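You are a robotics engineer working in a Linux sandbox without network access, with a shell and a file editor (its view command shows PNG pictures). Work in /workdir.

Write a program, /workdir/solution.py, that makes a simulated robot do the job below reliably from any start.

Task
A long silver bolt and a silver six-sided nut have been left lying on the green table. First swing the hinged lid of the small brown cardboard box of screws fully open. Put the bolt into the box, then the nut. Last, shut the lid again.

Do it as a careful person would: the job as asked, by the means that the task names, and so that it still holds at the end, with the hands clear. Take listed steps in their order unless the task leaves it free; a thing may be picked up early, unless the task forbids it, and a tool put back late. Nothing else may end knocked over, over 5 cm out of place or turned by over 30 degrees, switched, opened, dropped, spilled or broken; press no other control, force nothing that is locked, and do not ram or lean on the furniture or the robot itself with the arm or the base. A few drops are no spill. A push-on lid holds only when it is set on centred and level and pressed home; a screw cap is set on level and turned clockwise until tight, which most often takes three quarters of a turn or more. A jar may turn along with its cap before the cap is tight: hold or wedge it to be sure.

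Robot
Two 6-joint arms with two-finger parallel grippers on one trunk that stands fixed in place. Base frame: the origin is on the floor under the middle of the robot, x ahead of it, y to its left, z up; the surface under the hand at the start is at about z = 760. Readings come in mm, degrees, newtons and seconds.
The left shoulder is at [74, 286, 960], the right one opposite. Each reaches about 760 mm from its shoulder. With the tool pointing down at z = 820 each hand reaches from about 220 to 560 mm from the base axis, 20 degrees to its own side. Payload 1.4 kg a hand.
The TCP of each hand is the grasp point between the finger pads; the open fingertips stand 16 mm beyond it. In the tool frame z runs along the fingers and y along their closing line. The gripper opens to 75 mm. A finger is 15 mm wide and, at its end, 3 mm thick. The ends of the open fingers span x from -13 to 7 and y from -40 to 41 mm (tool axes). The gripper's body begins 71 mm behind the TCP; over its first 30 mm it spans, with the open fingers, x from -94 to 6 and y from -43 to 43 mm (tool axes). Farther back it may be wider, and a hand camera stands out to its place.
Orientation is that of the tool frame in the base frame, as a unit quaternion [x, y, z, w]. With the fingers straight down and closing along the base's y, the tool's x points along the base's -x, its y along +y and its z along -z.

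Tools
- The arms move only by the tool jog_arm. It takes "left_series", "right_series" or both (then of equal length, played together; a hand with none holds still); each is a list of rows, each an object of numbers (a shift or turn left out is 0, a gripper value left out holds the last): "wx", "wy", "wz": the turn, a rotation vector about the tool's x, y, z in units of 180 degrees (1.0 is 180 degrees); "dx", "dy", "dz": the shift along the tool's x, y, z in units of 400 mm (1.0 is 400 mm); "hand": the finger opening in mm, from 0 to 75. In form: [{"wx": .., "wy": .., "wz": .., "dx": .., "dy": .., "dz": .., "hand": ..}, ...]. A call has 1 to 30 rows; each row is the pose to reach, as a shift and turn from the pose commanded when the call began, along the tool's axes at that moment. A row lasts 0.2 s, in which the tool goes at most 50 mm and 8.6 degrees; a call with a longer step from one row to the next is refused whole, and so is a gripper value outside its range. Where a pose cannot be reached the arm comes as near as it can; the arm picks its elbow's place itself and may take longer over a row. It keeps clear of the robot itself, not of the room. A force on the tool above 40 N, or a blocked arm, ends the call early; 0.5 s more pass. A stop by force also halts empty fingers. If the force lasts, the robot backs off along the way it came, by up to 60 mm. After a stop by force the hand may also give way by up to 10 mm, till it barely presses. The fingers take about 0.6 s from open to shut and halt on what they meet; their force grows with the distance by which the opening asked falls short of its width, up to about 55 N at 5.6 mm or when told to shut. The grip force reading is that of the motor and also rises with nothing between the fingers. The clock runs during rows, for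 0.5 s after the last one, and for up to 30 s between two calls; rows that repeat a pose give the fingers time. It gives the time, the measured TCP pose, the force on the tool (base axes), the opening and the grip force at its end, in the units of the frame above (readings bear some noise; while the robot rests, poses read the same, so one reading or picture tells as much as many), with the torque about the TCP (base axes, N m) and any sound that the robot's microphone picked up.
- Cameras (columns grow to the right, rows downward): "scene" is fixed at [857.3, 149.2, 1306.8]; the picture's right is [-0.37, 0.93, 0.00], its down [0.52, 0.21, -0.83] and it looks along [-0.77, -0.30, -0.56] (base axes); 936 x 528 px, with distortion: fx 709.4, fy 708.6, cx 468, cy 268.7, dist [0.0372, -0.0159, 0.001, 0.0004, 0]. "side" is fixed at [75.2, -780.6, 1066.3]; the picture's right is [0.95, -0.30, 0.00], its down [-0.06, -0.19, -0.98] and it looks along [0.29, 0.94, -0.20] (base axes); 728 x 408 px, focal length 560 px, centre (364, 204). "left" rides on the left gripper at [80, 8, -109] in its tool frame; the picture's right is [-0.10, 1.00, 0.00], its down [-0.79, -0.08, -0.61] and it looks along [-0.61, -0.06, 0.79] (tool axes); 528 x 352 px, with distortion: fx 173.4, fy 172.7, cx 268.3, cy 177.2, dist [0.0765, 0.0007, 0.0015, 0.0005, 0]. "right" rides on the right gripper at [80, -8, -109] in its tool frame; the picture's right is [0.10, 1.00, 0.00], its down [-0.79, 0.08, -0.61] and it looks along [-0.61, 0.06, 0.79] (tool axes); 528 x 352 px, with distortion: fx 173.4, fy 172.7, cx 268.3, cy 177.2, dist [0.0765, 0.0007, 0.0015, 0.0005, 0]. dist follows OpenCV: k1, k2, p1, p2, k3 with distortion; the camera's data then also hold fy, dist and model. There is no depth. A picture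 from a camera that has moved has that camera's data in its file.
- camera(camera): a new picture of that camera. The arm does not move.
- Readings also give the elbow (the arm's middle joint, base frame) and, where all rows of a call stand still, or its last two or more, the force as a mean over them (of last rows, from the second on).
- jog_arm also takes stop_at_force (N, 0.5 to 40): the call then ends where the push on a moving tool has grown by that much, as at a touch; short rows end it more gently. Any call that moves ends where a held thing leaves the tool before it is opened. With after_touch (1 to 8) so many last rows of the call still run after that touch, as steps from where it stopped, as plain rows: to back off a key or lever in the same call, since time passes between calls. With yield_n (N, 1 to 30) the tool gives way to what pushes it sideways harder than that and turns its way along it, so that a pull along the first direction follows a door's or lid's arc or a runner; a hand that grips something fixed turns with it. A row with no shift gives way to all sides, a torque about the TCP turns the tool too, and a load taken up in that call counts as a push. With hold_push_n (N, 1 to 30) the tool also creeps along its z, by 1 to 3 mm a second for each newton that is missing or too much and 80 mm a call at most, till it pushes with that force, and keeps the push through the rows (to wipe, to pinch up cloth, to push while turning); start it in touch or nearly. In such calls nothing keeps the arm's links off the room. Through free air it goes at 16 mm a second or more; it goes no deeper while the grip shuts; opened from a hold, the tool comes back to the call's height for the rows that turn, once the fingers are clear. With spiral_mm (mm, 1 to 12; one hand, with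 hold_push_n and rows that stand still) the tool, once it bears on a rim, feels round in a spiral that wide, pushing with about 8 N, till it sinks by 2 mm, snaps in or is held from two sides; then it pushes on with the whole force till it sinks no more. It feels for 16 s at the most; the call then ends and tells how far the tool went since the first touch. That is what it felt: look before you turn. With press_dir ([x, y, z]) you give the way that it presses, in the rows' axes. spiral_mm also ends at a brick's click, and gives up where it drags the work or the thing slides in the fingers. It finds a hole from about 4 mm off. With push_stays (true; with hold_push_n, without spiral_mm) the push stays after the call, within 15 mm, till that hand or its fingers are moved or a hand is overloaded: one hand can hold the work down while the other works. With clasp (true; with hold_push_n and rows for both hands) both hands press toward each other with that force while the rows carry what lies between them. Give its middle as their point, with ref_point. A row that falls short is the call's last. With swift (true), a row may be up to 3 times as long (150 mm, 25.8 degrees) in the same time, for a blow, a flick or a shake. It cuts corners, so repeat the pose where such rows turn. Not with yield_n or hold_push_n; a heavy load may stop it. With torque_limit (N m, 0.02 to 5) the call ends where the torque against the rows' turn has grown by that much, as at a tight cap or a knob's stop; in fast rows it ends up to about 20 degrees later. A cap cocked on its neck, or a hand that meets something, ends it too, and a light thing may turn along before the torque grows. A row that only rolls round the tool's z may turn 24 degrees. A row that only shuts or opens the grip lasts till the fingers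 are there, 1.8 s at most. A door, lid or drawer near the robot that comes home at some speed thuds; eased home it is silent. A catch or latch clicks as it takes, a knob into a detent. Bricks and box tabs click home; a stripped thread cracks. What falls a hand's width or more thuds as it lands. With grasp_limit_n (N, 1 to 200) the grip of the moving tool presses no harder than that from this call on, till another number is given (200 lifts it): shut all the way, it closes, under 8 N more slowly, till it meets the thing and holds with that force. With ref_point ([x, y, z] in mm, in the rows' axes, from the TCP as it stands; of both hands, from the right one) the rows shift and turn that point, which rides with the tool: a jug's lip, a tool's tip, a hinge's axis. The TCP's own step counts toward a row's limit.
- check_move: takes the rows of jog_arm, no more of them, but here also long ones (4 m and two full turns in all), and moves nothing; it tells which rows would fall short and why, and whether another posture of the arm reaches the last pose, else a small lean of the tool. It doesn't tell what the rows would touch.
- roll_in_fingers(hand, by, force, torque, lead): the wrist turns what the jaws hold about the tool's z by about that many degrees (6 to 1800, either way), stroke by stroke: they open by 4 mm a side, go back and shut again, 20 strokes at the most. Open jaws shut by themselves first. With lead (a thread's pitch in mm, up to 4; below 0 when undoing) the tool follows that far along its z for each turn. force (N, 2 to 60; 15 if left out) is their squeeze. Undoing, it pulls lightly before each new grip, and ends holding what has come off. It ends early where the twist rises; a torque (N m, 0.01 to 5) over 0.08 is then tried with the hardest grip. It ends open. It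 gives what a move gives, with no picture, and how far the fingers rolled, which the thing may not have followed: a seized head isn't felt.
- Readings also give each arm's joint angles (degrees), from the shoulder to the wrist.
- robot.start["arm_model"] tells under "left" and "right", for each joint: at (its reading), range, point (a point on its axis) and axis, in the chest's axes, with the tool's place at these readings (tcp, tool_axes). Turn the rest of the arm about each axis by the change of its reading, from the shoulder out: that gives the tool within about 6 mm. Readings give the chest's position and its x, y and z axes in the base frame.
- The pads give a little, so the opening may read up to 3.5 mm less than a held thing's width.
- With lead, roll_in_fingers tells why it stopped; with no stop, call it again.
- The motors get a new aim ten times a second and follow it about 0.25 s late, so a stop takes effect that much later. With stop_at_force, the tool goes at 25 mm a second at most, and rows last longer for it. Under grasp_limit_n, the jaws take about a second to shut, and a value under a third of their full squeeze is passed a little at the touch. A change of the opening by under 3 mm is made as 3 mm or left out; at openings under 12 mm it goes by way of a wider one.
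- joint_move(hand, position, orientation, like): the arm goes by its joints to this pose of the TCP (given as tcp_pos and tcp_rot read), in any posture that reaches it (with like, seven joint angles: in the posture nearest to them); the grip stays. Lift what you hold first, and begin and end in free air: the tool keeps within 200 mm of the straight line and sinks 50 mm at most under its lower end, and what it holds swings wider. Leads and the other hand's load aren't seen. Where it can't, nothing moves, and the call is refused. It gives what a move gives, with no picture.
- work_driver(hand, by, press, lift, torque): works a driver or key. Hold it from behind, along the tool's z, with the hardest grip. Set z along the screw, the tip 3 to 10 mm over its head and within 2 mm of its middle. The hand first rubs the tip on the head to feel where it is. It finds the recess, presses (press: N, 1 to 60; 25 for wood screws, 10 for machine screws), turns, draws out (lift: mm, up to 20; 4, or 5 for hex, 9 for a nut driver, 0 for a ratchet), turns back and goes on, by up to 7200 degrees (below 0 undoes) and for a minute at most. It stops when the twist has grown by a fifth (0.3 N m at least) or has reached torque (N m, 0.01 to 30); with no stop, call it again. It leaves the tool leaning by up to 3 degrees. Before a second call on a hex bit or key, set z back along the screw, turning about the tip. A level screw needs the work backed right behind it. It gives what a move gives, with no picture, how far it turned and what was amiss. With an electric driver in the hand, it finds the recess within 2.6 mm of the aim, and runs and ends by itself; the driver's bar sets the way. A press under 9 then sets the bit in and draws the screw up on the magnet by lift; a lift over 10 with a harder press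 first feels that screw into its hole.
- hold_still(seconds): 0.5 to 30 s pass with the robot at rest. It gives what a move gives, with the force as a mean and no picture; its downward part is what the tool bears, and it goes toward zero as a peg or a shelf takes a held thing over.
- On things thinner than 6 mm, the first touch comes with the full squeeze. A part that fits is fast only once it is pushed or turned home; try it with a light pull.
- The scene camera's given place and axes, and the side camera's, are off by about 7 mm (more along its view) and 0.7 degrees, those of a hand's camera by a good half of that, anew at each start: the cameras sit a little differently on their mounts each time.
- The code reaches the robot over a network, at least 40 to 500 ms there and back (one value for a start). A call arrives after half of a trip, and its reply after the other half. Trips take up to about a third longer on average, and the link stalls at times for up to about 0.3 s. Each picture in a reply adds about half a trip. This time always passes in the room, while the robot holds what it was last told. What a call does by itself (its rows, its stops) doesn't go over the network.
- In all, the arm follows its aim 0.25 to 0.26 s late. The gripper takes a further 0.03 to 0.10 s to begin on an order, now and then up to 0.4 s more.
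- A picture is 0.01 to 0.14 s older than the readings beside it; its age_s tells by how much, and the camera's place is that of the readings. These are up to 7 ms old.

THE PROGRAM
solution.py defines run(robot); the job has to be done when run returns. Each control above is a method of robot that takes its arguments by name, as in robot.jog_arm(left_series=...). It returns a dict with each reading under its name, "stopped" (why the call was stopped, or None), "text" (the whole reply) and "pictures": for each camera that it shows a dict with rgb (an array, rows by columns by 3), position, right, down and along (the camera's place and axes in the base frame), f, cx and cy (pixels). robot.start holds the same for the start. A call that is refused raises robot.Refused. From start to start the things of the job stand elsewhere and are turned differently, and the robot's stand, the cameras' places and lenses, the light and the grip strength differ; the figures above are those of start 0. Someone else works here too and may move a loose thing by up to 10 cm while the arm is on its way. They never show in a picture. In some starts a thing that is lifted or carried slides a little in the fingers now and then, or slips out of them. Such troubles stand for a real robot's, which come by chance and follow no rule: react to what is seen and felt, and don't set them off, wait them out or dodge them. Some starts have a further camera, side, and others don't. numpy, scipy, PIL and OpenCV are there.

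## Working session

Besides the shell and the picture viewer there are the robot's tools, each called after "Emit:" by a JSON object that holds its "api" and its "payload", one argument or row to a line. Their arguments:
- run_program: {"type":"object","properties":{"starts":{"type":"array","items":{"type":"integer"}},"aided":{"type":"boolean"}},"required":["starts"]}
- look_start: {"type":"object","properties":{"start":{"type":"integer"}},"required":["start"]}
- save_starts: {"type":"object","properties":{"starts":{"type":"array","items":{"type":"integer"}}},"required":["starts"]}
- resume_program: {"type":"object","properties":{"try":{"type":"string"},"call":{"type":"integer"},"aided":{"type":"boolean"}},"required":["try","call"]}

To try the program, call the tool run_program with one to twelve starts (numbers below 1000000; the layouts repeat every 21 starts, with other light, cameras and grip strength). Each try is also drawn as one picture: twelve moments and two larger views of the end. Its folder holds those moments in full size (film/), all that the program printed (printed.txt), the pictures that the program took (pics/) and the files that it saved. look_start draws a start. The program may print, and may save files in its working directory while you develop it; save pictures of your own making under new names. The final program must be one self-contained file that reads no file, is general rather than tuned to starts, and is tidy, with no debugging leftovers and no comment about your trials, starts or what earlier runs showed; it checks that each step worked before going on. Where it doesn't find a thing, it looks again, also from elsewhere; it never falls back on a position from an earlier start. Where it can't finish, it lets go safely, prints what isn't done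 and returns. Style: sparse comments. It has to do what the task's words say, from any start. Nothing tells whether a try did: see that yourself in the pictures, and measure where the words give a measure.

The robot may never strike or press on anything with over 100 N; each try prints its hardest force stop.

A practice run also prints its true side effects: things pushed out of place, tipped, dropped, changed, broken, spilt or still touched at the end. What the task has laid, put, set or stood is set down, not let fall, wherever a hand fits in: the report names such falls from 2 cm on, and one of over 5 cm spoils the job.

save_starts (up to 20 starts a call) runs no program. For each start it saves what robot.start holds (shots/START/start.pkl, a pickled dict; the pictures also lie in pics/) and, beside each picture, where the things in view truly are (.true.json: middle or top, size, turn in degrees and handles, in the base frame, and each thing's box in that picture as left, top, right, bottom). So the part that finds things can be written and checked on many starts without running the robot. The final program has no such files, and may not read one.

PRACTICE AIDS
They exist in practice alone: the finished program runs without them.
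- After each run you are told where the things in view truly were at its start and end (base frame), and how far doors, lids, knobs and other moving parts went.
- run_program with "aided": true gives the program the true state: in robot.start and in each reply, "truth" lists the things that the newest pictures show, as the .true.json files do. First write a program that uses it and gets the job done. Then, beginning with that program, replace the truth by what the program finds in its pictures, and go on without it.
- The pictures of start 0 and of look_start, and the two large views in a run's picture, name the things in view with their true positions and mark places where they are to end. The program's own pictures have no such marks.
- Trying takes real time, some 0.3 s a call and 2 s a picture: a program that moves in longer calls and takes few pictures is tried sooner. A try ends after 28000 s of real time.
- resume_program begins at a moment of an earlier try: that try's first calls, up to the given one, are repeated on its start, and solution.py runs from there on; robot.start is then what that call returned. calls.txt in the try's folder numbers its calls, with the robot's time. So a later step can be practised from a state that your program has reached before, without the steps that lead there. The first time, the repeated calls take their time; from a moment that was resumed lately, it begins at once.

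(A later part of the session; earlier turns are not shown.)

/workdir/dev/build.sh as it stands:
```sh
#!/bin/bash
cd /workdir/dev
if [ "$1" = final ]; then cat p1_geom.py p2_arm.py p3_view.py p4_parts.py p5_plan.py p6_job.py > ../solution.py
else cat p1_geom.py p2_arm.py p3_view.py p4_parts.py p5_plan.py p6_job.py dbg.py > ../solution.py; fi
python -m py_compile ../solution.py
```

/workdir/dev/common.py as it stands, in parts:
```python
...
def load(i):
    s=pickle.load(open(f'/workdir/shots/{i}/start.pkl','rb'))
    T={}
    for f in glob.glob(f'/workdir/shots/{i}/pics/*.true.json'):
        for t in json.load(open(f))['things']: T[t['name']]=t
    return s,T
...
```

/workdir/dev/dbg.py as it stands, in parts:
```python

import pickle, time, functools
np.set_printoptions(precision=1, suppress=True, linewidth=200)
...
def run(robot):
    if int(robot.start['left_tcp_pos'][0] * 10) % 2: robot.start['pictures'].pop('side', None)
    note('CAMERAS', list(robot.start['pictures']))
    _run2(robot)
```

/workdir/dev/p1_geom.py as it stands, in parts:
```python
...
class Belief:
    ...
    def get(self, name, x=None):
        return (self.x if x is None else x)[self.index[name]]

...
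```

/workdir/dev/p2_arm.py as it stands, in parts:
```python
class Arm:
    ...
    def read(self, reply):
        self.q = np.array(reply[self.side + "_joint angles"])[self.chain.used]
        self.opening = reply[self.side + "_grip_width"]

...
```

View /tmp/a.png

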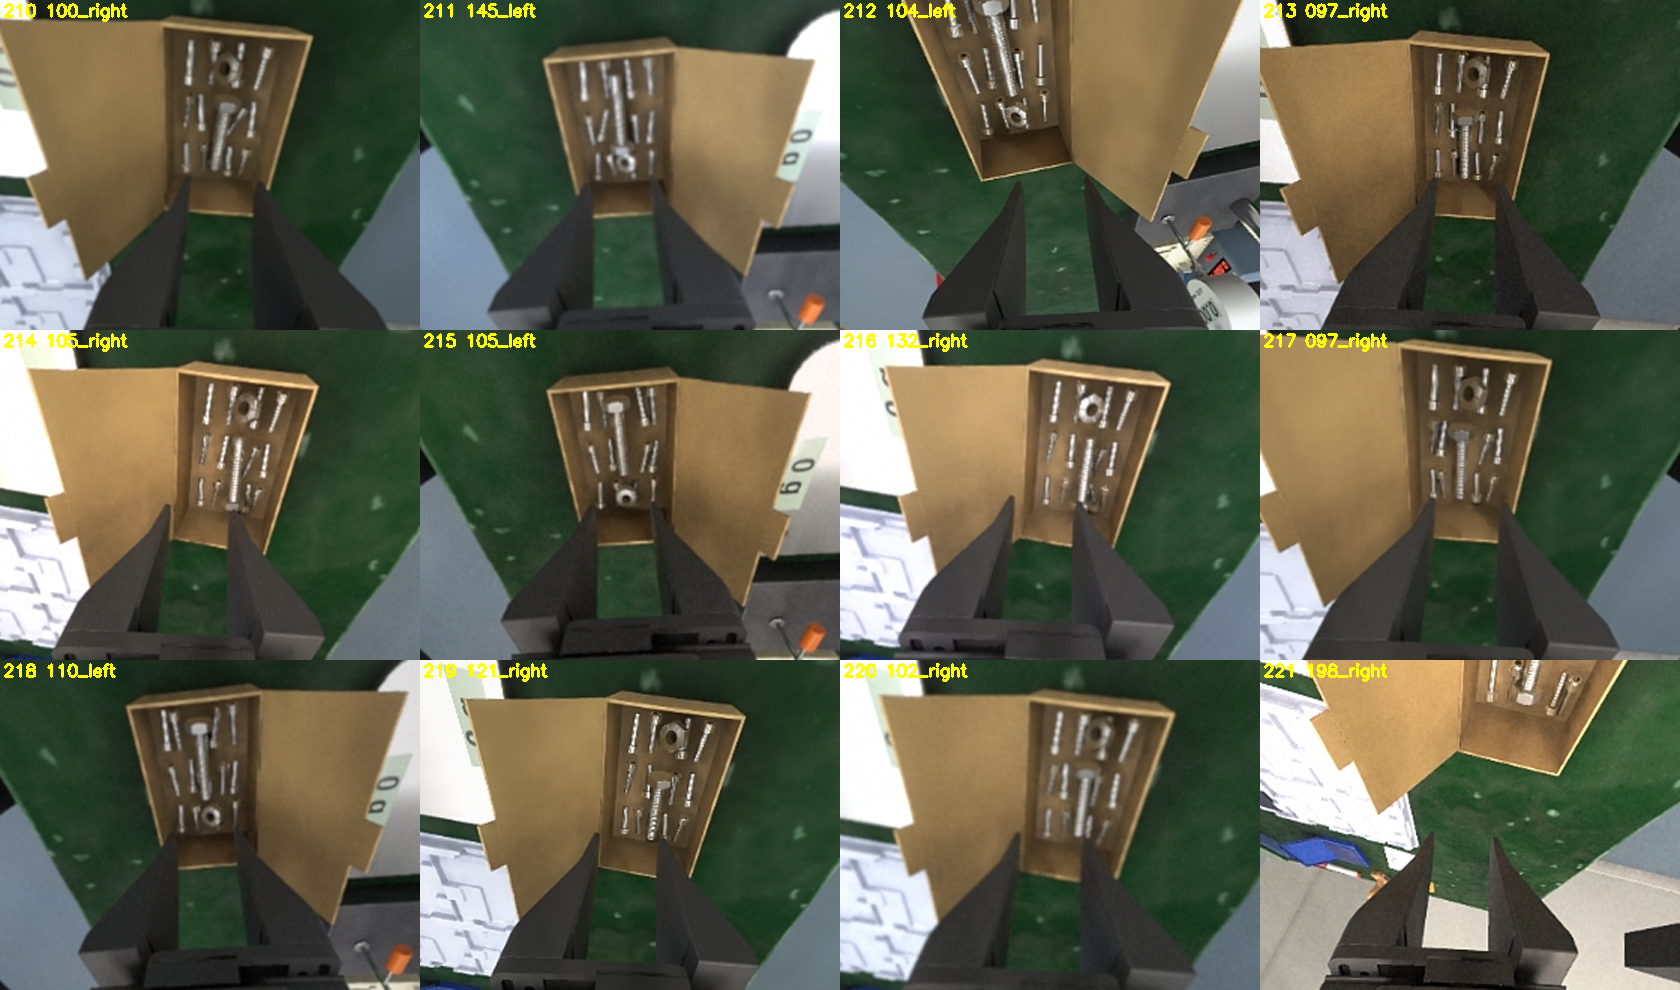

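```bash
cd /workdir; python - <<'E'
import cv2,numpy as np
d='runs/021_start221/pics/'
n=['043_right','051_right','058_right','064_right','190_right','198_right']
ims=[cv2.putText(cv2.imread(d+k+'.png'),k,(5,20),0,.6,(0,255,255),1) for k in n]
cv2.imwrite('/tmp/a.png',np.vstack([np.hstack(ims[:3]),np.hstack(ims[3:])]))
E
cd dev; cp ../solution.py bak/final_v1.py; sed -i "s/    if int(robot.start\['left_tcp_pos'\]\[0\] \* 10) % 2: robot.start/    if DROP_SIDE and int(robot.start['left_tcp_pos'][0] * 10) % 2: robot.start/; s/^import pickle, time, functools/import pickle, time, functools\nDROP_SIDE = False/" dbg.py; ./build.sh; cat tr.sh show.sh dg.sh
```

```text
#!/bin/bash
for d in /workdir/runs/$1_start*; do echo "== ${d##*_}: $(tail -1 $d/printed.txt | cut -c1-100) | $(grep 'STOP\|< pick.*None\|END\|> let_go\|> put_aside\|travel.*False\|find_near.*= None\|look.*= None\|< carry.*None' $d/trace.txt | sed 's/  */ /g; s/ end \[[^]]*\]//; s/^[ 0-9.]*//; s/- find_in_box [a-z]* = //; s/\(\.[0-9][0-9]\)[0-9]*/\1/g' | cut -c1-140 | head -${2:-12} | tr '\n' '|') lifts $(grep -c '> lift' $d/trace.txt) lowers $(grep -c '> lower' $d/trace.txt)"; done
#!/bin/bash
# show.sh RUN lo hi [all]
if [ -z "$4" ]; then F=' - go \|set_grip\|survey\|trim'; else F='zzzz'; fi
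grep -v "$F" /workdir/runs/$1/trace.txt | sed 's/  */ /g; s/ true .*\] / T /' | cut -c1-150 | awk -F'#' -v lo=$2 -v hi=$3 '{split($2,a," "); if (a[1]>=lo && a[1]<=hi) print}'
#!/bin/bash
./show.sh $1 $2 $3 all | grep 'STOP\|set_grip 0\|< pick\|grasp_for_shift\|grasp_for_box\|find_near.*None\|> put_aside\|= False\|find_in\|> l[io][fw]\|take_stock\|is_gone' | sed 's/^ *[0-9.]* //; s/\(\.[0-9]\)[0-9]*/\1/g; s/ end \[[^]]*\]//; s/take_stock \[.*\] = None/stock/; s/the held thing left.*/SLIP/; s/stopped in row//; s/grasp_for_//; s/ yaw / y/g; s/ pitch / p/; s/ roll / r/; s/ - / /; s/([0-9.]*s)//' | awk '!seen[$0]++' | cut -c1-110
```

View /tmp/a.png

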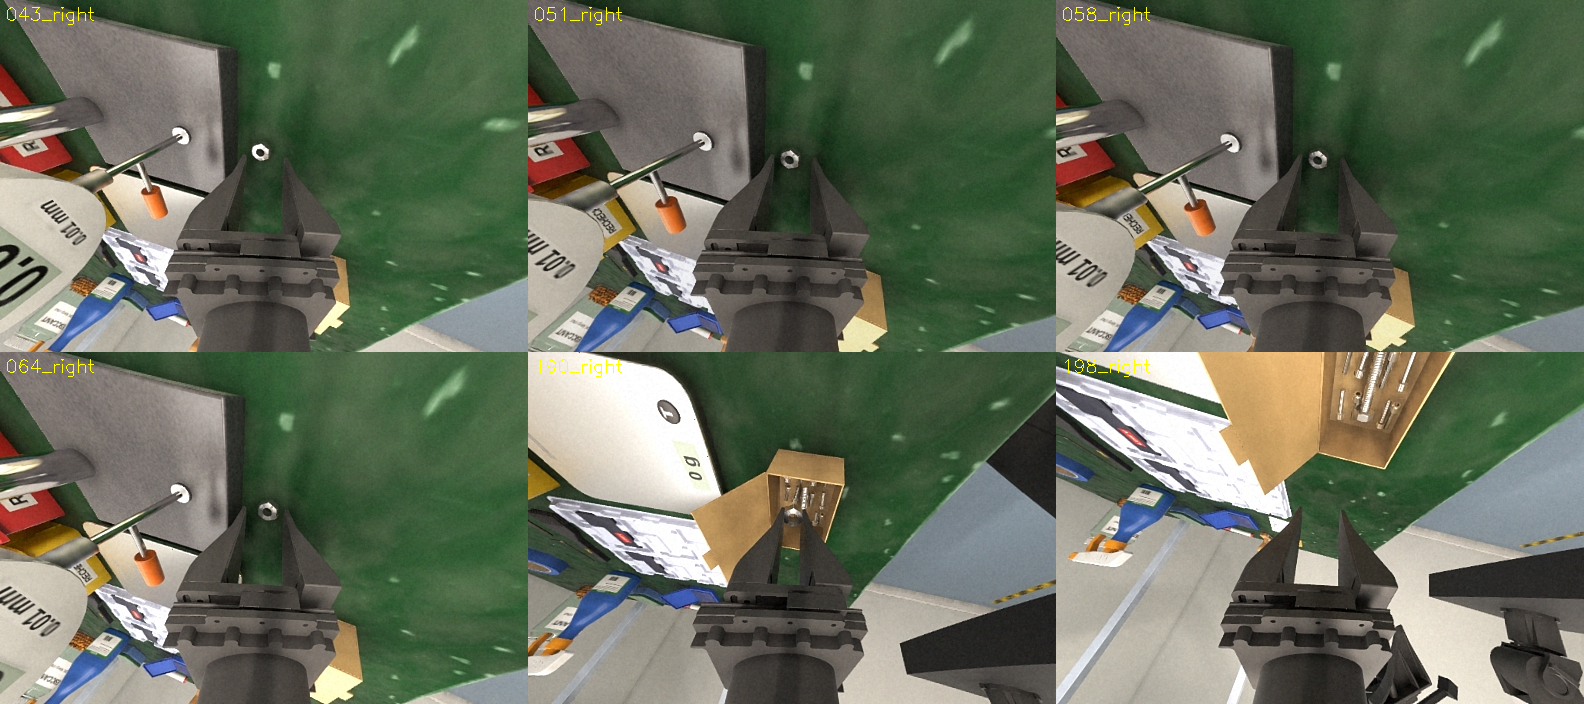

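Emit:
{"api": "run_program", "payload": {
  "starts": [221],
  "aided": true
}}

```text
start 221: the program ran to its end; ended at 395 s after 226 calls; force stops 0; side effects: none; picture: runs/022_start221/film.png
truly, at the start (base frame, mm): screw box lid middle [479.0, 0.0, 811.0], turned to -0.0 degrees (shut 0.0, open 115.0); spare bolt middle [492.0, 219.0, 769.0], turned 41.0 degrees; box of screws top [480.0, 0.0, 761.0], turned -90.0 degrees; spare nut middle [553.0, -113.0, 764.0], turned -91.0 degrees; box of screws middle [480.0, 0.0, 785.0], turned -90.0 degrees; gauge zero key middle [619.0, -200.0, 921.0], slid to -0.0 (shut 0.0, open 2.0); orange gauge lifter middle [638.0, -175.0, 828.0], slid to -0.0 (shut 0.0, open 20.0); small steel-top scale tare button middle [614.0, -80.0, 779.0], slid to -0.0 (shut 0.0, open 2.0); thickness gauge middle [675.0, -200.0, 855.0], turned -90.0 degrees
truly, at the end (base frame, mm): screw box lid middle [479.0, 0.0, 811.0], turned to -0.0 degrees (shut 0.0, open 115.0); box of screws top [480.0, 0.0, 761.0], turned -90.0 degrees; gauge zero key middle [619.0, -200.0, 921.0], slid to -0.0 (shut 0.0, open 2.0); box of screws middle [480.0, 0.0, 785.0], turned -90.0 degrees; orange gauge lifter middle [638.0, -175.0, 828.0], slid to -0.0 (shut 0.0, open 20.0); lot card middle [635.0, 460.0, 760.0], turned -97.0 degrees; thickness gauge middle [675.0, -200.0, 855.0], turned -90.0 degrees; insulating tape strip middle [602.0, 565.0, 763.0], turned -90.0 degrees; small steel-top scale tare button middle [614.0, -80.0, 779.0], slid to -0.0 (shut 0.0, open 2.0); blue tester clamp middle [714.0, -411.0, 816.0], turned to 61.9 degrees (shut 0.0, open 62.0)
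truly, parts that move: screw box lid turns from 0 (shut) to 115 (open) degrees: -0 at the start, -0 to 116.1 on the way, -0 at the end; gauge zero key slides from 0 (shut) to 2 (open) mm: -0 at the start, -0 to -0 on the way, -0 at the end; orange gauge lifter slides from 0 (shut) to 20 (open) mm: -0 at the start, -0 to -0 on the way, -0 at the end; small steel-top scale tare button slides from 0 (shut) to 2 (open) mm: -0 at the start, -0 to -0 on the way, -0 at the end; blue tester clamp turns from 0 (shut) to 62 (open) degrees: 61.9 at the start, 61.9 to 61.9 on the way, 61.9 at the end; tester power switch turns from -22 (shut) to 22 (open) degrees: 22 at the start, 22 to 22 on the way, 22 at the end; line breaker turns from -22 (shut) to 22 (open) degrees: 22 at the start, 22 to 22 on the way, 22 at the end; cell tabs turns from 0 (shut) to 20 (open) degrees: -0 at the start, -0 to -0 on the way, -0 at the end
Done: the bolt and the nut are in the box, and its lid is shut.
```

```bash
cd /workdir; cat > solution.py <<'E'
def run(robot):
    s = robot.start
    print({k: s.get(k) for k in ("t", "stopped", "right_tcp_pos", "right_contact_force", "right_ft_torque", "right_elbow", "right_joint angles")})
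E
python - <<'E'
import cv2,numpy as np,glob
d='runs/021_start221/'
a=cv2.imread(d+'pics/206_left.png'); b=cv2.imread(d+'pics/201_scene.png'); c=cv2.imread(d+'film/10_326s.png')
print(a.shape,b.shape,c.shape)
cv2.imwrite('/tmp/a.png',np.hstack([cv2.resize(a,None,fx=1.5,fy=1.5),cv2.resize(b,(936,528))]))
E
```

```text
(352, 528, 3) (528, 936, 3) (400, 640, 3)
```

Emit:
{"api": "resume_program", "payload": {
  "try": "021_start221",
  "call": 52
}}

```text
start 221: the program ran to its end; ended at 105 s after 0 calls; force stops 1, the hardest at 40 N; side effects: none; picture: runs/023_start221/film.png
truly, at the start (base frame, mm): screw box lid middle [479.0, 0.0, 811.0], turned to -0.0 degrees (shut 0.0, open 115.0); spare bolt middle [492.0, 219.0, 769.0], turned 41.0 degrees; box of screws top [480.0, 0.0, 761.0], turned -90.0 degrees; spare nut middle [553.0, -113.0, 764.0], turned -91.0 degrees; box of screws middle [480.0, 0.0, 785.0], turned -90.0 degrees; gauge zero key middle [619.0, -200.0, 921.0], slid to -0.0 (shut 0.0, open 2.0); orange gauge lifter middle [638.0, -175.0, 828.0], slid to -0.0 (shut 0.0, open 20.0); small steel-top scale tare button middle [614.0, -80.0, 779.0], slid to -0.0 (shut 0.0, open 2.0); thickness gauge middle [675.0, -200.0, 855.0], turned -90.0 degrees
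truly, at the end (base frame, mm): screw box lid middle [479.0, 0.0, 811.0], turned to -0.0 degrees (shut 0.0, open 115.0); spare bolt middle [492.0, 219.0, 769.0], turned 41.0 degrees; box of screws top [480.0, 0.0, 761.0], turned -90.0 degrees; spare nut middle [573.0, -189.0, 764.0], turned -89.0 degrees; orange gauge lifter middle [638.0, -175.0, 828.0], slid to -0.0 (shut 0.0, open 20.0); thickness gauge middle [675.0, -200.0, 855.0], turned -90.0 degrees; small steel-top scale tare button middle [614.0, -80.0, 779.0], slid to -0.0 (shut 0.0, open 2.0); small steel-top scale middle [700.0, -25.0, 769.0], turned -90.0 degrees; box of screws middle [480.0, 0.0, 785.0], turned -90.0 degrees; blue tester clamp middle [714.0, -411.0, 816.0], turned to 61.9 degrees (shut 0.0, open 62.0); line breaker middle [917.0, -295.0, 820.0], turned to 22.0 degrees (shut -22.0, open 22.0); reject bin middle [950.0, -150.0, 790.0], turned -90.0 degrees; lot card middle [635.0, 460.0, 760.0], turned -97.0 degrees; recheck bin middle [950.0, 0.0, 790.0], turned -90.0 degrees; battery cell middle [950.0, 0.0, 768.0], turned 0.0 degrees; insulating tape strip middle [602.0, 565.0, 763.0], turned -90.0 degrees
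truly, parts that move: screw box lid turns from 0 (shut) to 115 (open) degrees: -0 at the start, -0 to -0 on the way, -0 at the end; gauge zero key slides from 0 (shut) to 2 (open) mm: -0 at the start, -0 to -0 on the way, -0 at the end; orange gauge lifter slides from 0 (shut) to 20 (open) mm: -0 at the start, -0 to -0 on the way, -0 at the end; small steel-top scale tare button slides from 0 (shut) to 2 (open) mm: -0 at the start, -0 to -0 on the way, -0 at the end; blue tester clamp turns from 0 (shut) to 62 (open) degrees: 61.9 at the start, 61.9 to 61.9 on the way, 61.9 at the end; line breaker turns from -22 (shut) to 22 (open) degrees: 22 at the start, 22 to 22 on the way, 22 at the end
{'t': 105.3, 'stopped': None, 'right_tcp_pos': [574.6, -191.9, 773.9], 'right_contact_force': [-5.2, 2.2, 11.0], 'right_ft_torque': [0.16, 0.09, -0.03], 'right_elbow': [296.0, -224.0, 1093.2], 'right_joint angles': [17.8, 59.8, 0.0, 63.7, 44.6, 94.2, -74.7]}
```

View /tmp/a.png

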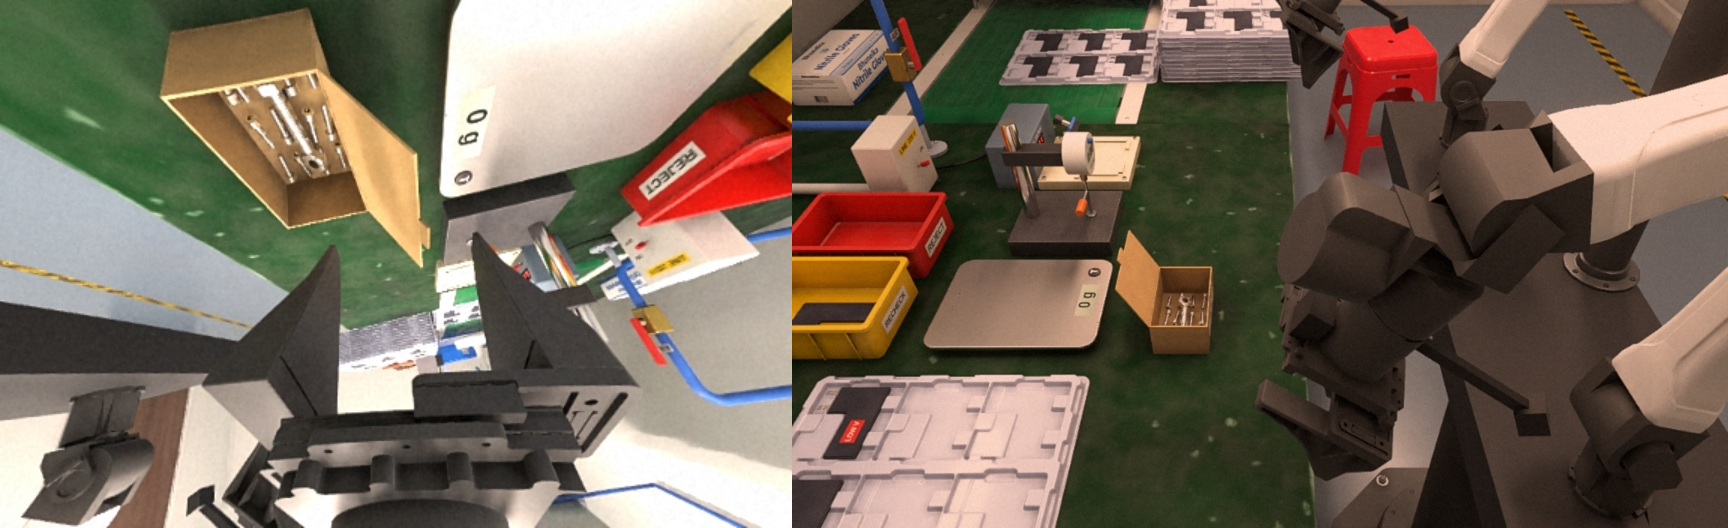

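```bash
cd /workdir; cat > solution.py <<'E'
def run(robot):
    print(robot.start.get("text", "")[:900])
E
```

```text
(no output)
```

Emit:
{"api": "resume_program", "payload": {
  "try": "021_start221",
  "call": 54
}}

```text
start 221: the program ran to its end; ended at 108 s after 0 calls; force stops 0; side effects: none; picture: runs/024_start221/film.png
truly, at the start (base frame, mm): screw box lid middle [479.0, 0.0, 811.0], turned to -0.0 degrees (shut 0.0, open 115.0); spare bolt middle [492.0, 219.0, 769.0], turned 41.0 degrees; box of screws top [480.0, 0.0, 761.0], turned -90.0 degrees; spare nut middle [553.0, -113.0, 764.0], turned -91.0 degrees; box of screws middle [480.0, 0.0, 785.0], turned -90.0 degrees; gauge zero key middle [619.0, -200.0, 921.0], slid to -0.0 (shut 0.0, open 2.0); orange gauge lifter middle [638.0, -175.0, 828.0], slid to -0.0 (shut 0.0, open 20.0); small steel-top scale tare button middle [614.0, -80.0, 779.0], slid to -0.0 (shut 0.0, open 2.0); thickness gauge middle [675.0, -200.0, 855.0], turned -90.0 degrees
truly, at the end (base frame, mm): screw box lid middle [479.0, 0.0, 811.0], turned to -0.0 degrees (shut 0.0, open 115.0); spare bolt middle [492.0, 219.0, 769.0], turned 41.0 degrees; box of screws top [480.0, 0.0, 761.0], turned -90.0 degrees; spare nut middle [580.0, -189.0, 764.0], turned -89.0 degrees; orange gauge lifter middle [638.0, -175.0, 828.0], slid to -0.0 (shut 0.0, open 20.0); thickness gauge middle [675.0, -200.0, 855.0], turned -90.0 degrees; small steel-top scale tare button middle [614.0, -80.0, 779.0], slid to -0.0 (shut 0.0, open 2.0); small steel-top scale middle [700.0, -25.0, 769.0], turned -90.0 degrees; box of screws middle [480.0, 0.0, 785.0], turned -90.0 degrees; blue tester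 clamp middle [714.0, -411.0, 816.0], turned to 61.9 degrees (shut 0.0, open 62.0); line breaker middle [917.0, -295.0, 820.0], turned to 22.0 degrees (shut -22.0, open 22.0); reject bin middle [950.0, -150.0, 790.0], turned -90.0 degrees; lot card middle [635.0, 460.0, 760.0], turned -97.0 degrees; recheck bin middle [950.0, 0.0, 790.0], turned -90.0 degrees; battery cell middle [950.0, 0.0, 768.0], turned 0.0 degrees; insulating tape strip middle [602.0, 565.0, 763.0], turned -90.0 degrees
truly, parts that move: screw box lid turns from 0 (shut) to 115 (open) degrees: -0 at the start, -0 to -0 on the way, -0 at the end; gauge zero key slides from 0 (shut) to 2 (open) mm: -0 at the start, -0 to -0 on the way, -0 at the end; orange gauge lifter slides from 0 (shut) to 20 (open) mm: -0 at the start, -0 to -0 on the way, -0 at the end; small steel-top scale tare button slides from 0 (shut) to 2 (open) mm: -0 at the start, -0 to -0 on the way, -0 at the end; blue tester clamp turns from 0 (shut) to 62 (open) degrees: 61.9 at the start, 61.9 to 61.9 on the way, 61.9 at the end; line breaker turns from -22 (shut) to 22 (open) degrees: 22 at the start, 22 to 22 on the way, 22 at the end
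t: 107.5
left_tcp_pos: [316.3, 313.2, 969.8]
left_tcp_rot: [0.099, 0.955, -0.023, 0.28]
left_contact_force: [-0.1, -0.4, 0.0]
left_ft_torque: [0.04, 0.0, -0.01]
left_grip_width: 75.0
left_grip_force: 0.0
left_joint angles: [-6.1, -23.5, 0.0, 128.5, 43.5, 81.1, -15.4]
left_elbow: [-25.0, 291.0, 1202.2]
right_tcp_pos: [575.6, -191.8, 772.3]
right_tcp_rot: [0.71, -0.695, 0.084, -0.077]
right_contact_force: [-2.9, 2.8, 10.6]
right_ft_torque: [0.05, 0.16, 0.03]
right_grip_width: 23.2
right_grip_force: 1.3
right_joint angles: [17.8, 59.8, 0.0, 64.1, 43.7, 94.4, -73.8]
right_elbow: [296.0, -224.0, 1093.2]
right joints allow a turn about the tool's z of: [200.0, -40.0]
chest position: [-0.3, 0.2, 960.0]
chest axes: [[1.0, 0.0, 0.0003], [0.0, 1.0, -0.0001], [-0.0003, 0.0001, 1.0]]
stops so far: 1, the hardest at 40 N
```

```bash
cd /workdir; cat > solution.py <<'E'
def run(robot):
    print([l for l in robot.start.get("text", "").split("\n") if "stop" in l or "tcp_pos" in l or "force" in l or l.startswith("t:")])
E
cd dev; ./dg.sh 022_start221 0 140 | head -70; python - <<'E'
import cv2,numpy as np
d='/workdir/runs/021_start221/pics/'
n=['010_right','011_scene','018_right','022_left','024_left','029_right','030_scene','035_right','036_scene']
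ims=[cv2.putText(cv2.resize(cv2.imread(d+k+'.png'),(528,352)),k,(5,20),0,.6,(0,255,255),1) for k in n]
cv2.imwrite('/tmp/a.png',np.vstack([np.hstack(ims[i:i+3]) for i in (0,3,6)]))
E
```

```text
#0 stock bolt[485.8 212.9] y-145 w1.2 nut[ 553.8 -113.4] y28 w2.0 
#6 stock bolt[486.5 217.6] y-146 w1.9 nut[ 554.9 -108.7] y28 w1.5 
#6 box bolt = Move(3.3 left y34 p15 r0) 
#6 box nut = Move(9.5 right y-92 p0 r16) 
#6 shift nut = Move(6.1 right y-92 p0 r16) 
#22 set_grip 0 = None w 0.0 
#25 < pick = None 
#30 stock bolt[489.5 220.2] y-146 w1.9 nut[ 560.2 -107.2] y10 w0.7 
#30 box nut = Move(13.7 right y85 p30 r-10) 
#30 shift nut = Move(4.1 right y70 p15 r-6) 
#33 shift nut = Move(9.2 right y48 p15 r-15) 
#60 set_grip 0 = None w 14.9 
#61 < pick = Move(9.2 right y50 p15 r-15) 
#61 > put_aside nut Move(9.2 right y50 p15 r-15)
#62 STOPPED  6 (right hand): SLIP
#62 travel right [ 22.3 29.6 100.5 41. 81. -36. ] 0 = False 
#69 stock bolt[493.5 222.4] y-145 w1.9 nut[545.9 -83.1] y-8 w1.2 
#69 box nut = Move(12.6 right y-83 p0 r11) 
#69 shift nut = Move(5.1 right y52 p30 r0) 
#98 set_grip 0 = None w 15.2 
#99 < pick = Move(5.1 right y48 p30 r0) 
#99 > put_aside nut Move(5.1 right y48 p30 r0)
#111 stock bolt[494.3 222.4] y-145 w1.9 nut[ 412.4 -142.9] y1 w2.5 
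#111 box nut = Move(5.1 left y46 p0 r-11) 
#111 > lift_lid 
#136 stock bolt[490.2 225.9] y-145 w1.9 nut[ 409.4 -139.3] y8 w2.8 
#136 box bolt = Move(2.9 left y35 p0 r0) 
```

Emit:
{"api": "resume_program", "payload": {
  "try": "021_start221",
  "call": 32
}}

```text
start 221: the program ran to its end; ended at 84 s after 0 calls; force stops 0; side effects: none; picture: runs/025_start221/film.png
truly, at the start (base frame, mm): screw box lid middle [479.0, 0.0, 811.0], turned to -0.0 degrees (shut 0.0, open 115.0); spare bolt middle [492.0, 219.0, 769.0], turned 41.0 degrees; box of screws top [480.0, 0.0, 761.0], turned -90.0 degrees; spare nut middle [553.0, -113.0, 764.0], turned -91.0 degrees; box of screws middle [480.0, 0.0, 785.0], turned -90.0 degrees; gauge zero key middle [619.0, -200.0, 921.0], slid to -0.0 (shut 0.0, open 2.0); orange gauge lifter middle [638.0, -175.0, 828.0], slid to -0.0 (shut 0.0, open 20.0); small steel-top scale tare button middle [614.0, -80.0, 779.0], slid to -0.0 (shut 0.0, open 2.0); thickness gauge middle [675.0, -200.0, 855.0], turned -90.0 degrees
truly, at the end (base frame, mm): screw box lid middle [479.0, 0.0, 811.0], turned to -0.0 degrees (shut 0.0, open 115.0); spare bolt middle [492.0, 219.0, 769.0], turned 41.0 degrees; box of screws top [480.0, 0.0, 761.0], turned -90.0 degrees; spare nut middle [573.0, -189.0, 764.0], turned -89.0 degrees; orange gauge lifter middle [638.0, -175.0, 828.0], slid to -0.0 (shut 0.0, open 20.0); thickness gauge middle [675.0, -200.0, 855.0], turned -90.0 degrees; small steel-top scale tare button middle [614.0, -80.0, 779.0], slid to -0.0 (shut 0.0, open 2.0); box of screws middle [480.0, 0.0, 785.0], turned -90.0 degrees; small steel-top scale middle [700.0, -25.0, 769.0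], turned -90.0 degrees; blue tester clamp middle [714.0, -411.0, 816.0], turned to 61.9 degrees (shut 0.0, open 62.0); line breaker middle [917.0, -295.0, 820.0], turned to 22.0 degrees (shut -22.0, open 22.0); reject bin middle [950.0, -150.0, 790.0], turned -90.0 degrees; lot card middle [635.0, 460.0, 760.0], turned -97.0 degrees; recheck bin middle [950.0, 0.0, 790.0], turned -90.0 degrees; battery cell middle [950.0, 0.0, 768.0], turned 0.0 degrees; insulating tape strip middle [602.0, 565.0, 763.0], turned -90.0 degrees
truly, parts that move: screw box lid turns from 0 (shut) to 115 (open) degrees: -0 at the start, -0 to -0 on the way, -0 at the end; gauge zero key slides from 0 (shut) to 2 (open) mm: -0 at the start, -0 to -0 on the way, -0 at the end; orange gauge lifter slides from 0 (shut) to 20 (open) mm: -0 at the start, -0 to -0 on the way, -0 at the end; small steel-top scale tare button slides from 0 (shut) to 2 (open) mm: -0 at the start, -0 to -0 on the way, -0 at the end; blue tester clamp turns from 0 (shut) to 62 (open) degrees: 61.9 at the start, 61.9 to 61.9 on the way, 61.9 at the end; line breaker turns from -22 (shut) to 22 (open) degrees: 22 at the start, 22 to 22 on the way, 22 at the end
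['t: 84.2', 'left_tcp_pos: [316.4, 313.2, 970.1]', 'left_contact_force: [0.9, -0.7, 0.6]', 'left_grip_force: 0.0', 'right_tcp_pos: [567.3, -192.8, 790.5]', 'right_contact_force: [5.2, 3.3, 0.7]', 'right_grip_force: 0.0']
```

View /tmp/a.png

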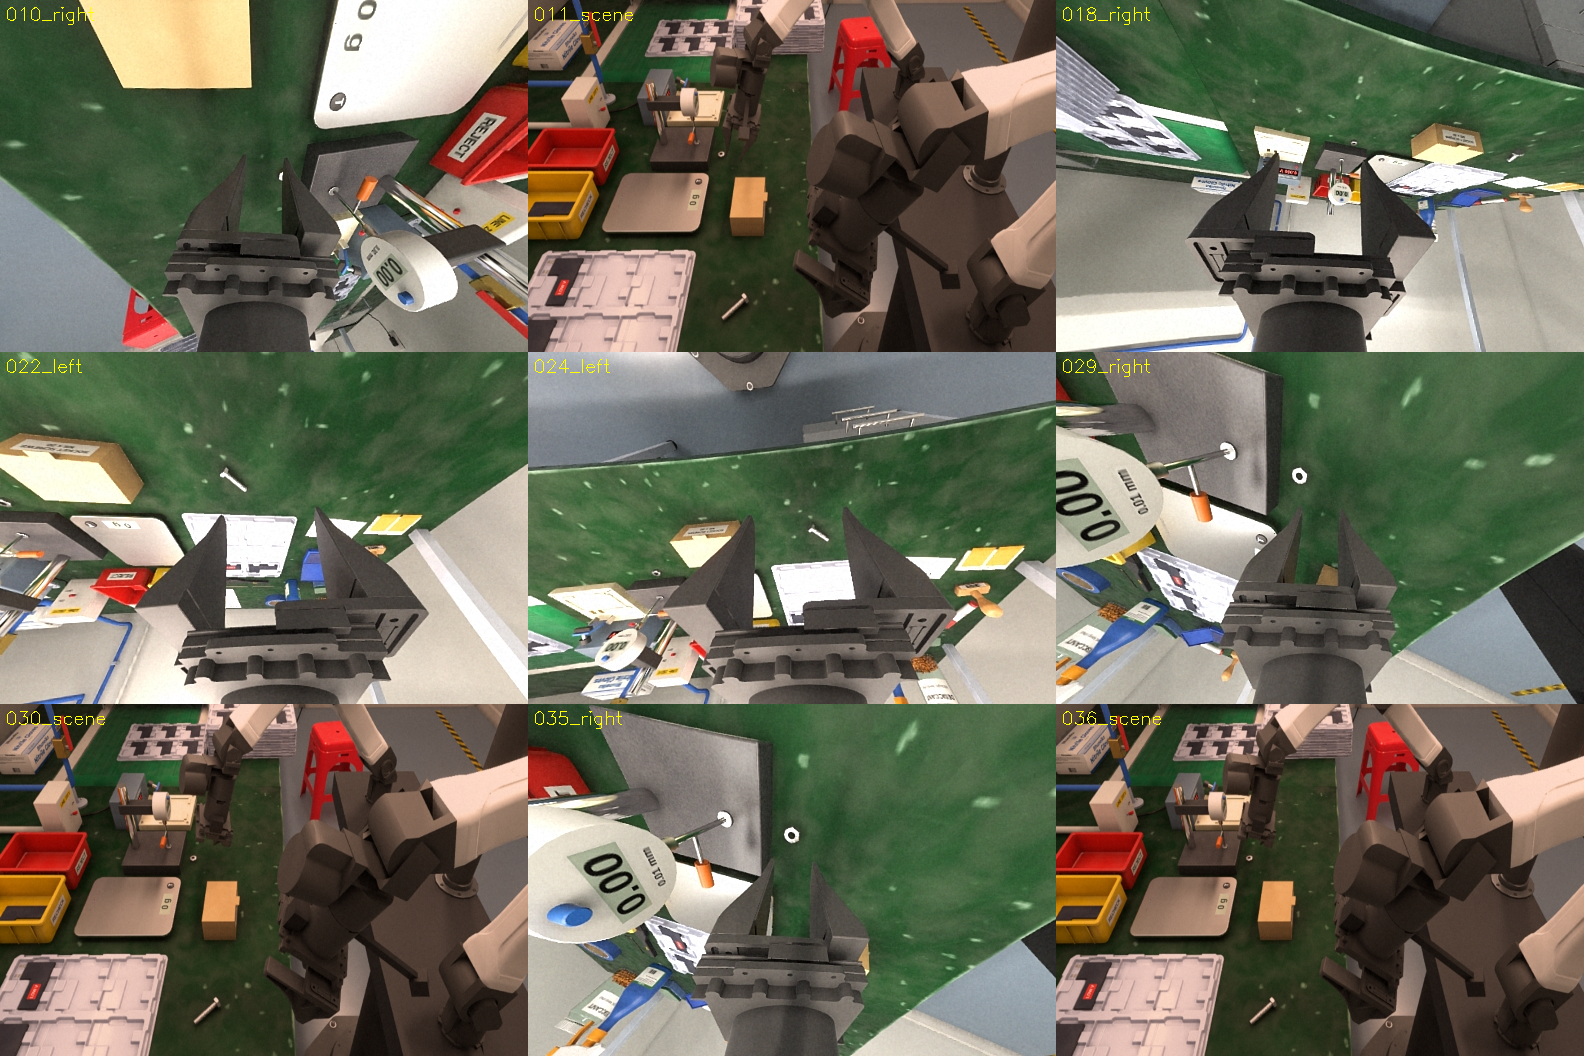

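Emit:
{"api": "resume_program", "payload": {
  "try": "021_start221",
  "call": 52
}}

```text
start 221: the program ran to its end; ended at 105 s after 0 calls; force stops 0; side effects: none; picture: runs/026_start221/film.png
truly, at the start (base frame, mm): screw box lid middle [479.0, 0.0, 811.0], turned to -0.0 degrees (shut 0.0, open 115.0); spare bolt middle [492.0, 219.0, 769.0], turned 41.0 degrees; box of screws top [480.0, 0.0, 761.0], turned -90.0 degrees; spare nut middle [553.0, -113.0, 764.0], turned -91.0 degrees; box of screws middle [480.0, 0.0, 785.0], turned -90.0 degrees; gauge zero key middle [619.0, -200.0, 921.0], slid to -0.0 (shut 0.0, open 2.0); orange gauge lifter middle [638.0, -175.0, 828.0], slid to -0.0 (shut 0.0, open 20.0); small steel-top scale tare button middle [614.0, -80.0, 779.0], slid to -0.0 (shut 0.0, open 2.0); thickness gauge middle [675.0, -200.0, 855.0], turned -90.0 degrees
truly, at the end (base frame, mm): screw box lid middle [479.0, 0.0, 811.0], turned to -0.0 degrees (shut 0.0, open 115.0); spare bolt middle [492.0, 219.0, 769.0], turned 41.0 degrees; box of screws top [480.0, 0.0, 761.0], turned -90.0 degrees; spare nut middle [573.0, -189.0, 764.0], turned -89.0 degrees; orange gauge lifter middle [638.0, -175.0, 828.0], slid to -0.0 (shut 0.0, open 20.0); thickness gauge middle [675.0, -200.0, 855.0], turned -90.0 degrees; small steel-top scale tare button middle [614.0, -80.0, 779.0], slid to -0.0 (shut 0.0, open 2.0); small steel-top scale middle [700.0, -25.0, 769.0], turned -90.0 degrees; box of screws middle [480.0, 0.0, 785.0], turned -90.0 degrees; blue tester clamp middle [714.0, -411.0, 816.0], turned to 61.9 degrees (shut 0.0, open 62.0); line breaker middle [917.0, -295.0, 820.0], turned to 22.0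 degrees (shut -22.0, open 22.0); reject bin middle [950.0, -150.0, 790.0], turned -90.0 degrees; lot card middle [635.0, 460.0, 760.0], turned -97.0 degrees; recheck bin middle [950.0, 0.0, 790.0], turned -90.0 degrees; battery cell middle [950.0, 0.0, 768.0], turned 0.0 degrees; insulating tape strip middle [602.0, 565.0, 763.0], turned -90.0 degrees
truly, parts that move: screw box lid turns from 0 (shut) to 115 (open) degrees: -0 at the start, -0 to -0 on the way, -0 at the end; gauge zero key slides from 0 (shut) to 2 (open) mm: -0 at the start, -0 to -0 on the way, -0 at the end; orange gauge lifter slides from 0 (shut) to 20 (open) mm: -0 at the start, -0 to -0 on the way, -0 at the end; small steel-top scale tare button slides from 0 (shut) to 2 (open) mm: -0 at the start, -0 to -0 on the way, -0 at the end; blue tester clamp turns from 0 (shut) to 62 (open) degrees: 61.9 at the start, 61.9 to 61.9 on the way, 61.9 at the end; line breaker turns from -22 (shut) to 22 (open) degrees: 22 at the start, 22 to 22 on the way, 22 at the end
['t: 105.3', 'left_tcp_pos: [316.3, 313.2, 969.8]', 'left_contact_force: [-0.1, -0.4, 0.0]', 'left_grip_force: 0.0', 'right_tcp_pos: [574.6, -191.9, 773.9]', 'right_contact_force: [-5.2, 2.2, 11.0]', 'right_grip_force: 1.7', 'stops so far: 1, the hardest at 40 N']
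```

```bash
cd /workdir; sed -n 81,193p runs/021_start221/calls.txt | awk '{printf "%s:%s%s ", $1, $2, substr($4,1,1)}'; echo; cat runs/026_start221/printed.txt
```

```text
81:162.5c 82:164.2j 83:167.6j 84:167.8c 85:168.3c 86:174.2j 87:174.5c 88:175.0c 89:179.6j 90:179.8c 91:180.3c 92:182.3j 93:187.4j 94:187.7c 95:188.1c 96:188.5c 97:188.9c 98:199.5j 99:199.8c 100:200.2c 101:201.0c 102:201.4c 103:209.4j 104:209.7c 105:210.1c 106:210.8c 107:211.2c 108:218.8j 109:219.1c 110:220.4j 111:220.7c 112:222.0j 113:222.3c 114:223.6j 115:225.0j 116:227.0j 117:233.8j 118:236.1j 119:236.3c 120:236.8c 121:238.1j 122:239.3j 123:240.3j 124:241.9j 125:243.9j 126:245.5j 127:248.3j 128:250.1j 129:250.5c 130:255.4j 131:255.7c 132:256.1c 133:256.6c 134:257.0c 135:272.0j 136:272.4c 137:272.8c 138:275.1j 139:276.1j 140:277.0j 141:278.1j 142:278.4c 143:279.7j 144:280.9j 145:281.9j 146:282.9j 147:283.2c 148:284.7j 149:285.0c 150:286.3j 151:287.5j 152:288.7j 153:289.9j 154:291.2j 155:291.5c 156:293.0j 157:294.5j 158:295.8j 159:297.0j 160:299.0j 161:299.4c 162:300.7j 163:302.4j 164:304.4j 165:308.6j 166:309.0c 167:309.4c 168:310.8j 169:312.3j 170:314.4j 171:315.9j 172:318.8j 173:320.7j 174:321.0c 175:326.0j 176:326.3c 177:326.8c 178:327.1c 179:327.6c 180:337.6j 181:337.8c 182:338.3c 183:339.8j 184:340.8j 185:346.9j 186:348.5j 187:352.5j 188:353.9j 189:358.5j 190:358.8c 191:359.3c 192:359.7c 193:360.1c 
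['t: 105.3', 'left_tcp_pos: [316.3, 313.2, 969.8]', 'left_contact_force: [-0.1, -0.4, 0.0]', 'left_grip_force: 0.0', 'right_tcp_pos: [574.6, -191.9, 773.9]', 'right_contact_force: [-5.2, 2.2, 11.0]', 'right_grip_force: 1.7', 'stops so far: 1, the hardest at 40 N']
```

```bash
cd /workdir/dev; cp bak/final_v1.py ../solution.py; cat > /tmp/w20.py <<'E'
import glob,re,pickle,numpy as np,sys
rows=[]
for pat in sys.argv[1:]:
  for d in sorted(glob.glob(f'/workdir/runs/{pat}_start*')):
    C=pickle.load(open(d+'/calls.pkl','rb')); L=open(d+'/trace.txt').read().split('\n')
    inside=False
    for i,l in enumerate(L):
        if '> touch_down' in l: inside=True; seq=[]; side='left' if ' left ' in l else 'right'
        elif '< touch_down' in l:
            inside=False
            nxt=[x for x in L[i+1:i+3]]
            k=int(re.search(r'#(\d+)',nxt[0]).group(1))
            f=C[k-1][2][side+'_contact_force']
            print(d[-12:],side[0],' | '.join(seq),'|| close %.0f'%f[2])
        elif inside and ' go ' in l:
            k=int(re.search(r'#(\d+)',l).group(1)); e=np.array(re.search(r'err \[(.*?)\]',l).group(1).split(),float)
            f=C[k-1][2][side+'_contact_force']
            seq.append('z%+.1f F%.0f'%(e[2],f[2]))
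E
python /tmp/w20.py 019 020 022
```

```text
019_start143 l z+3.8 F3 || close 1
019_start143 r z+3.4 F4 || close 6
019_start144 l z+4.6 F6 || close 2
019_start144 r z+7.1 F5 || close 8
019_start145 l z+5.1 F6 || close 7
019_start145 r z+3.8 F5 || close 6
019_start146 l z+1.3 F4 || close 6
019_start146 l z+1.4 F3 || close 4
019_start146 r z+3.4 F8 || close 10
019_start147 l z+5.0 F4 || close 5
019_start147 r z+3.7 F6 || close 11
019_start148 l z+2.5 F5 || close 7
019_start148 r z+3.2 F5 || close 5
019_start149 l z+4.3 F7 || close 9
019_start149 r z+8.4 F5 | z+0.2 F-2 | z+8.3 F7 | z-0.1 F-2 | z+8.1 F5 || close 4
019_start150 l z+3.3 F5 || close 9
019_start150 r z+3.4 F4 || close 6
019_start151 l z+1.6 F5 || close 5
019_start151 r z+4.0 F6 || close 6
019_start152 l z+6.9 F4 || close 5
019_start152 r z+5.0 F6 || close 7
019_start153 l z-3.3 F2 || close -1
019_start153 r z+2.2 F6 | z-0.3 F1 | z+2.3 F5 || close 1
019_start153 r z+5.5 F3 || close 2
019_start153 r z+5.4 F6 || close 8
019_start153 r z+3.0 F4 || close 5
019_start154 l z+2.9 F3 || close 6
019_start154 r z+3.5 F4 || close 6
020_start155 l z+4.4 F4 || close 4
020_start155 r z+5.2 F4 || close 6
020_start156 l z+4.0 F4 || close 4
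020_start156 r z+2.5 F5 || close 6
020_start157 l z+3.2 F4 || close 6
020_start157 r z+4.8 F5 || close 7
020_start158 r z+4.3 F4 || close 5
020_start158 l z-0.4 F3 || close 3
020_start158 r z+9.9 F6 || close 1
020_start159 r z+1.1 F3 | z+0.5 F-4 | z+0.9 F4 || close 5
020_start159 l z+2.5 F4 || close 5
020_start159 r z+4.2 F6 || close 7
020_start160 l z+1.8 F6 || close 7
020_start160 r z+3.3 F4 || close 5
020_start161 l z+4.6 F7 || close 8
020_start161 r z+4.1 F6 || close 8
020_start162 l z+3.4 F4 || close 6
020_start162 r z+4.2 F4 || close 4
020_start163 r z+7.0 F4 || close 6
020_start163 r z+4.1 F5 || close 6
020_start174 l z+5.3 F7 | z-1.4 F-1 | z+5.1 F6 || close 6
020_start174 l z+4.9 F6 || close 7
020_start174 r z+10.0 F7 | z+0.0 F1 | z+10.2 F8 || close 9
020_start179 r z+7.2 F4 || close 4
020_start179 l z+2.6 F2 || close 3
020_start179 r z+9.3 F7 | z+0.6 F1 | z+9.4 F8 || close 9
020_start180 r z+6.2 F4 || close 6
020_start180 l z+3.5 F5 || close 6
020_start180 r z+5.3 F8 || close 7
022_start221 r z+10.3 F5 || close 7
022_start221 r z+9.5 F6 | z+1.2 F-0 | z+9.3 F6 | z+1.6 F-1 | z+10.3 F2 || close 2
022_start221 r z+5.7 F4 | z+2.7 F1 | z+5.8 F6 | z+3.5 F-1 | z+5.8 F6 || close 6
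022_start221 l z+0.1 F1 || close 3
022_start221 r z+7.0 F7 | z+0.1 F2 | z+7.8 F6 | z-1.7 F1 | z+7.0 F6 || close 8
```

```bash
cd /workdir; cat > solution.py <<'E'
def run(robot):
    print([l for l in robot.start.get("text", "").split("\n") if "stop" in l or l.startswith("right") or l.startswith("t:")])
E
cd dev; ./show.sh 022_start221 30 61 all | cut -c1-130
```

```text
 56.0 #30 - look scene side right left = [scene,side,right,left] box [481.9 4.7 0.7] lid 0.6 T -0.0 (5.4s)
 56.0 #30 - take_stock [scene,side,right,left] = None bolt[489.5 220.2] yaw -146 w1.9 nut[ 560.2 -107.2] yaw 10 w0.7 
 56.0 #30 < survey = None 
 56.0 #30 - grasp_for_box nut = Move(13.7 right yaw 85 pitch 30 roll -10 end [ 560.2 -107.2 762.6]) (2.5s)
 56.0 #30 - grasp_for_shift nut = Move(4.1 right yaw 70 pitch 15 roll -6 end [ 560.2 -107.2 761.8]) 
 56.0 #30 - grasp_for_shift nut = Move(4.1 right yaw 70 pitch 15 roll -6 end [ 560.2 -107.2 761.8]) 
 56.0 #30 > pick nut .
 56.0 #30 - grasp_for_shift nut = Move(4.1 right yaw 70 pitch 15 roll -6 end [ 560.2 -107.2 761.8]) 
 73.1 #31 - travel right [ 21.8 60.2 48.5 60.4 83.1 -46.1] 34.00 = True 
 73.1 #33 - look right scene = [right,scene] box [484.1 5.7 0.7] lid 1.0 T -0.0 
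 73.1 #33 - find_near right nut[ 560.2 -107.2] yaw 10 w0.7 = nut[ 567.3 -106.2] yaw -27 w1.0 
 73.1 #33 - grasp_for_shift nut = Move(9.2 right yaw 48 pitch 15 roll -15 end [ 567.3 -106.2 763.2]) 
 77.8 #34 trim [0.02, 0.32, -1.2, 0.67, 0.08, 0.12]
 77.8 #34 - travel right [ 26.6 57.8 53. 52.1 99.5 -20.2] 34.00 = True 
 77.8 #36 - look right scene = [right,scene] box [486. 7.2 0.8] lid 1.1 T -0.0 
 77.8 #36 - find_near right nut[ 567.3 -106.2] yaw -27 w1.0 = nut[ 567.9 -103.6] yaw -25 w1.0 
 82.0 #38 - go [563.1 -99. 787.2] . [ 3. 0. 16.] = None err [ 0.5 -1.2 -0.9] w 33.8 
 82.0 #39 - find_near right nut[ 567.9 -103.6] yaw -25 w1.0 = nut[ 570.7 -106. ] yaw -26 w1.0 
 86.8 #43 - go [ 569.5 -104.8 769.2] . [ 3. 0. 16.] = None err [3.7 2.1 4.3] w 33.8 
 86.8 #44 - find_near right nut[ 570.7 -106. ] yaw -26 w1.0 = nut[ 571.6 -103.9] yaw -25 w1.0 
 86.8 #44 > touch_down Move(9.2 right yaw 50 pitch 15 roll -15 end [ 567.3 -106.2 763.2]) nut[ 571.6 -103.9] yaw -25 w1.0
 88.8 #45 - go [ 571.6 -103.9 758.2] . [ 3. 0. 16.] = None err [3.2 1.8 9.5] w 33.8 
 88.8 #46 - find_near right nut[ 571.6 -103.9] yaw -25 w1.0 = nut[ 570.8 -104.4] yaw -24 w1.0 
 94.0 #50 - go [ 564.6 -106.2 769.2] . [ 3. 0. 16.] = None err [-0.8 -0.9 1.2] w 33.8 
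 95.5 #51 - go [ 565.8 -107.4 758.2] . [ 3. 0. 16.] = None err [-2.2 -1.3 9.3] w 33.8 
 95.5 #52 - find_near right nut[ 571.6 -103.9] yaw -25 w1.0 = nut[ 571.1 -105.4] yaw -26 w1.0 
100.2 #56 - go [ 570.4 -104.1 769.2] . [ 3. 0. 16.] = None err [-1.2 -1.9 1.6] w 33.8 
101.6 #57 - go [ 571.6 -105.2 758.2] . [ 3. 0. 16.] = None err [ 7.5 5.5 10.3] w 33.8 
101.6 #58 - find_near right nut[ 571.6 -103.9] yaw -25 w1.0 = nut[ 573. -103.2] yaw -26 w1.0 
101.6 #58 < touch_down = None 
103.5 #59 - go [579.1 -99.8 765.4] . [ 3. 0. 16.] = None err [ 0. -0.6 1.6] w 22.9 
105.1 #60 - set_grip 0 = None w 14.9 
107.1 #61 - go [573.2 -94. 798.4] . [ 3. 0. 16.] = None err [-3.9 -2. -9.6] w 14.9 
107.1 #61 < pick = Move(9.2 right yaw 50 pitch 15 roll -15 end [ 567.3 -106.2 763.2]) 
107.1 #61 > put_aside nut Move(9.2 right yaw 50 pitch 15 roll -15 end [ 567.3 -106.2 763.2])
```

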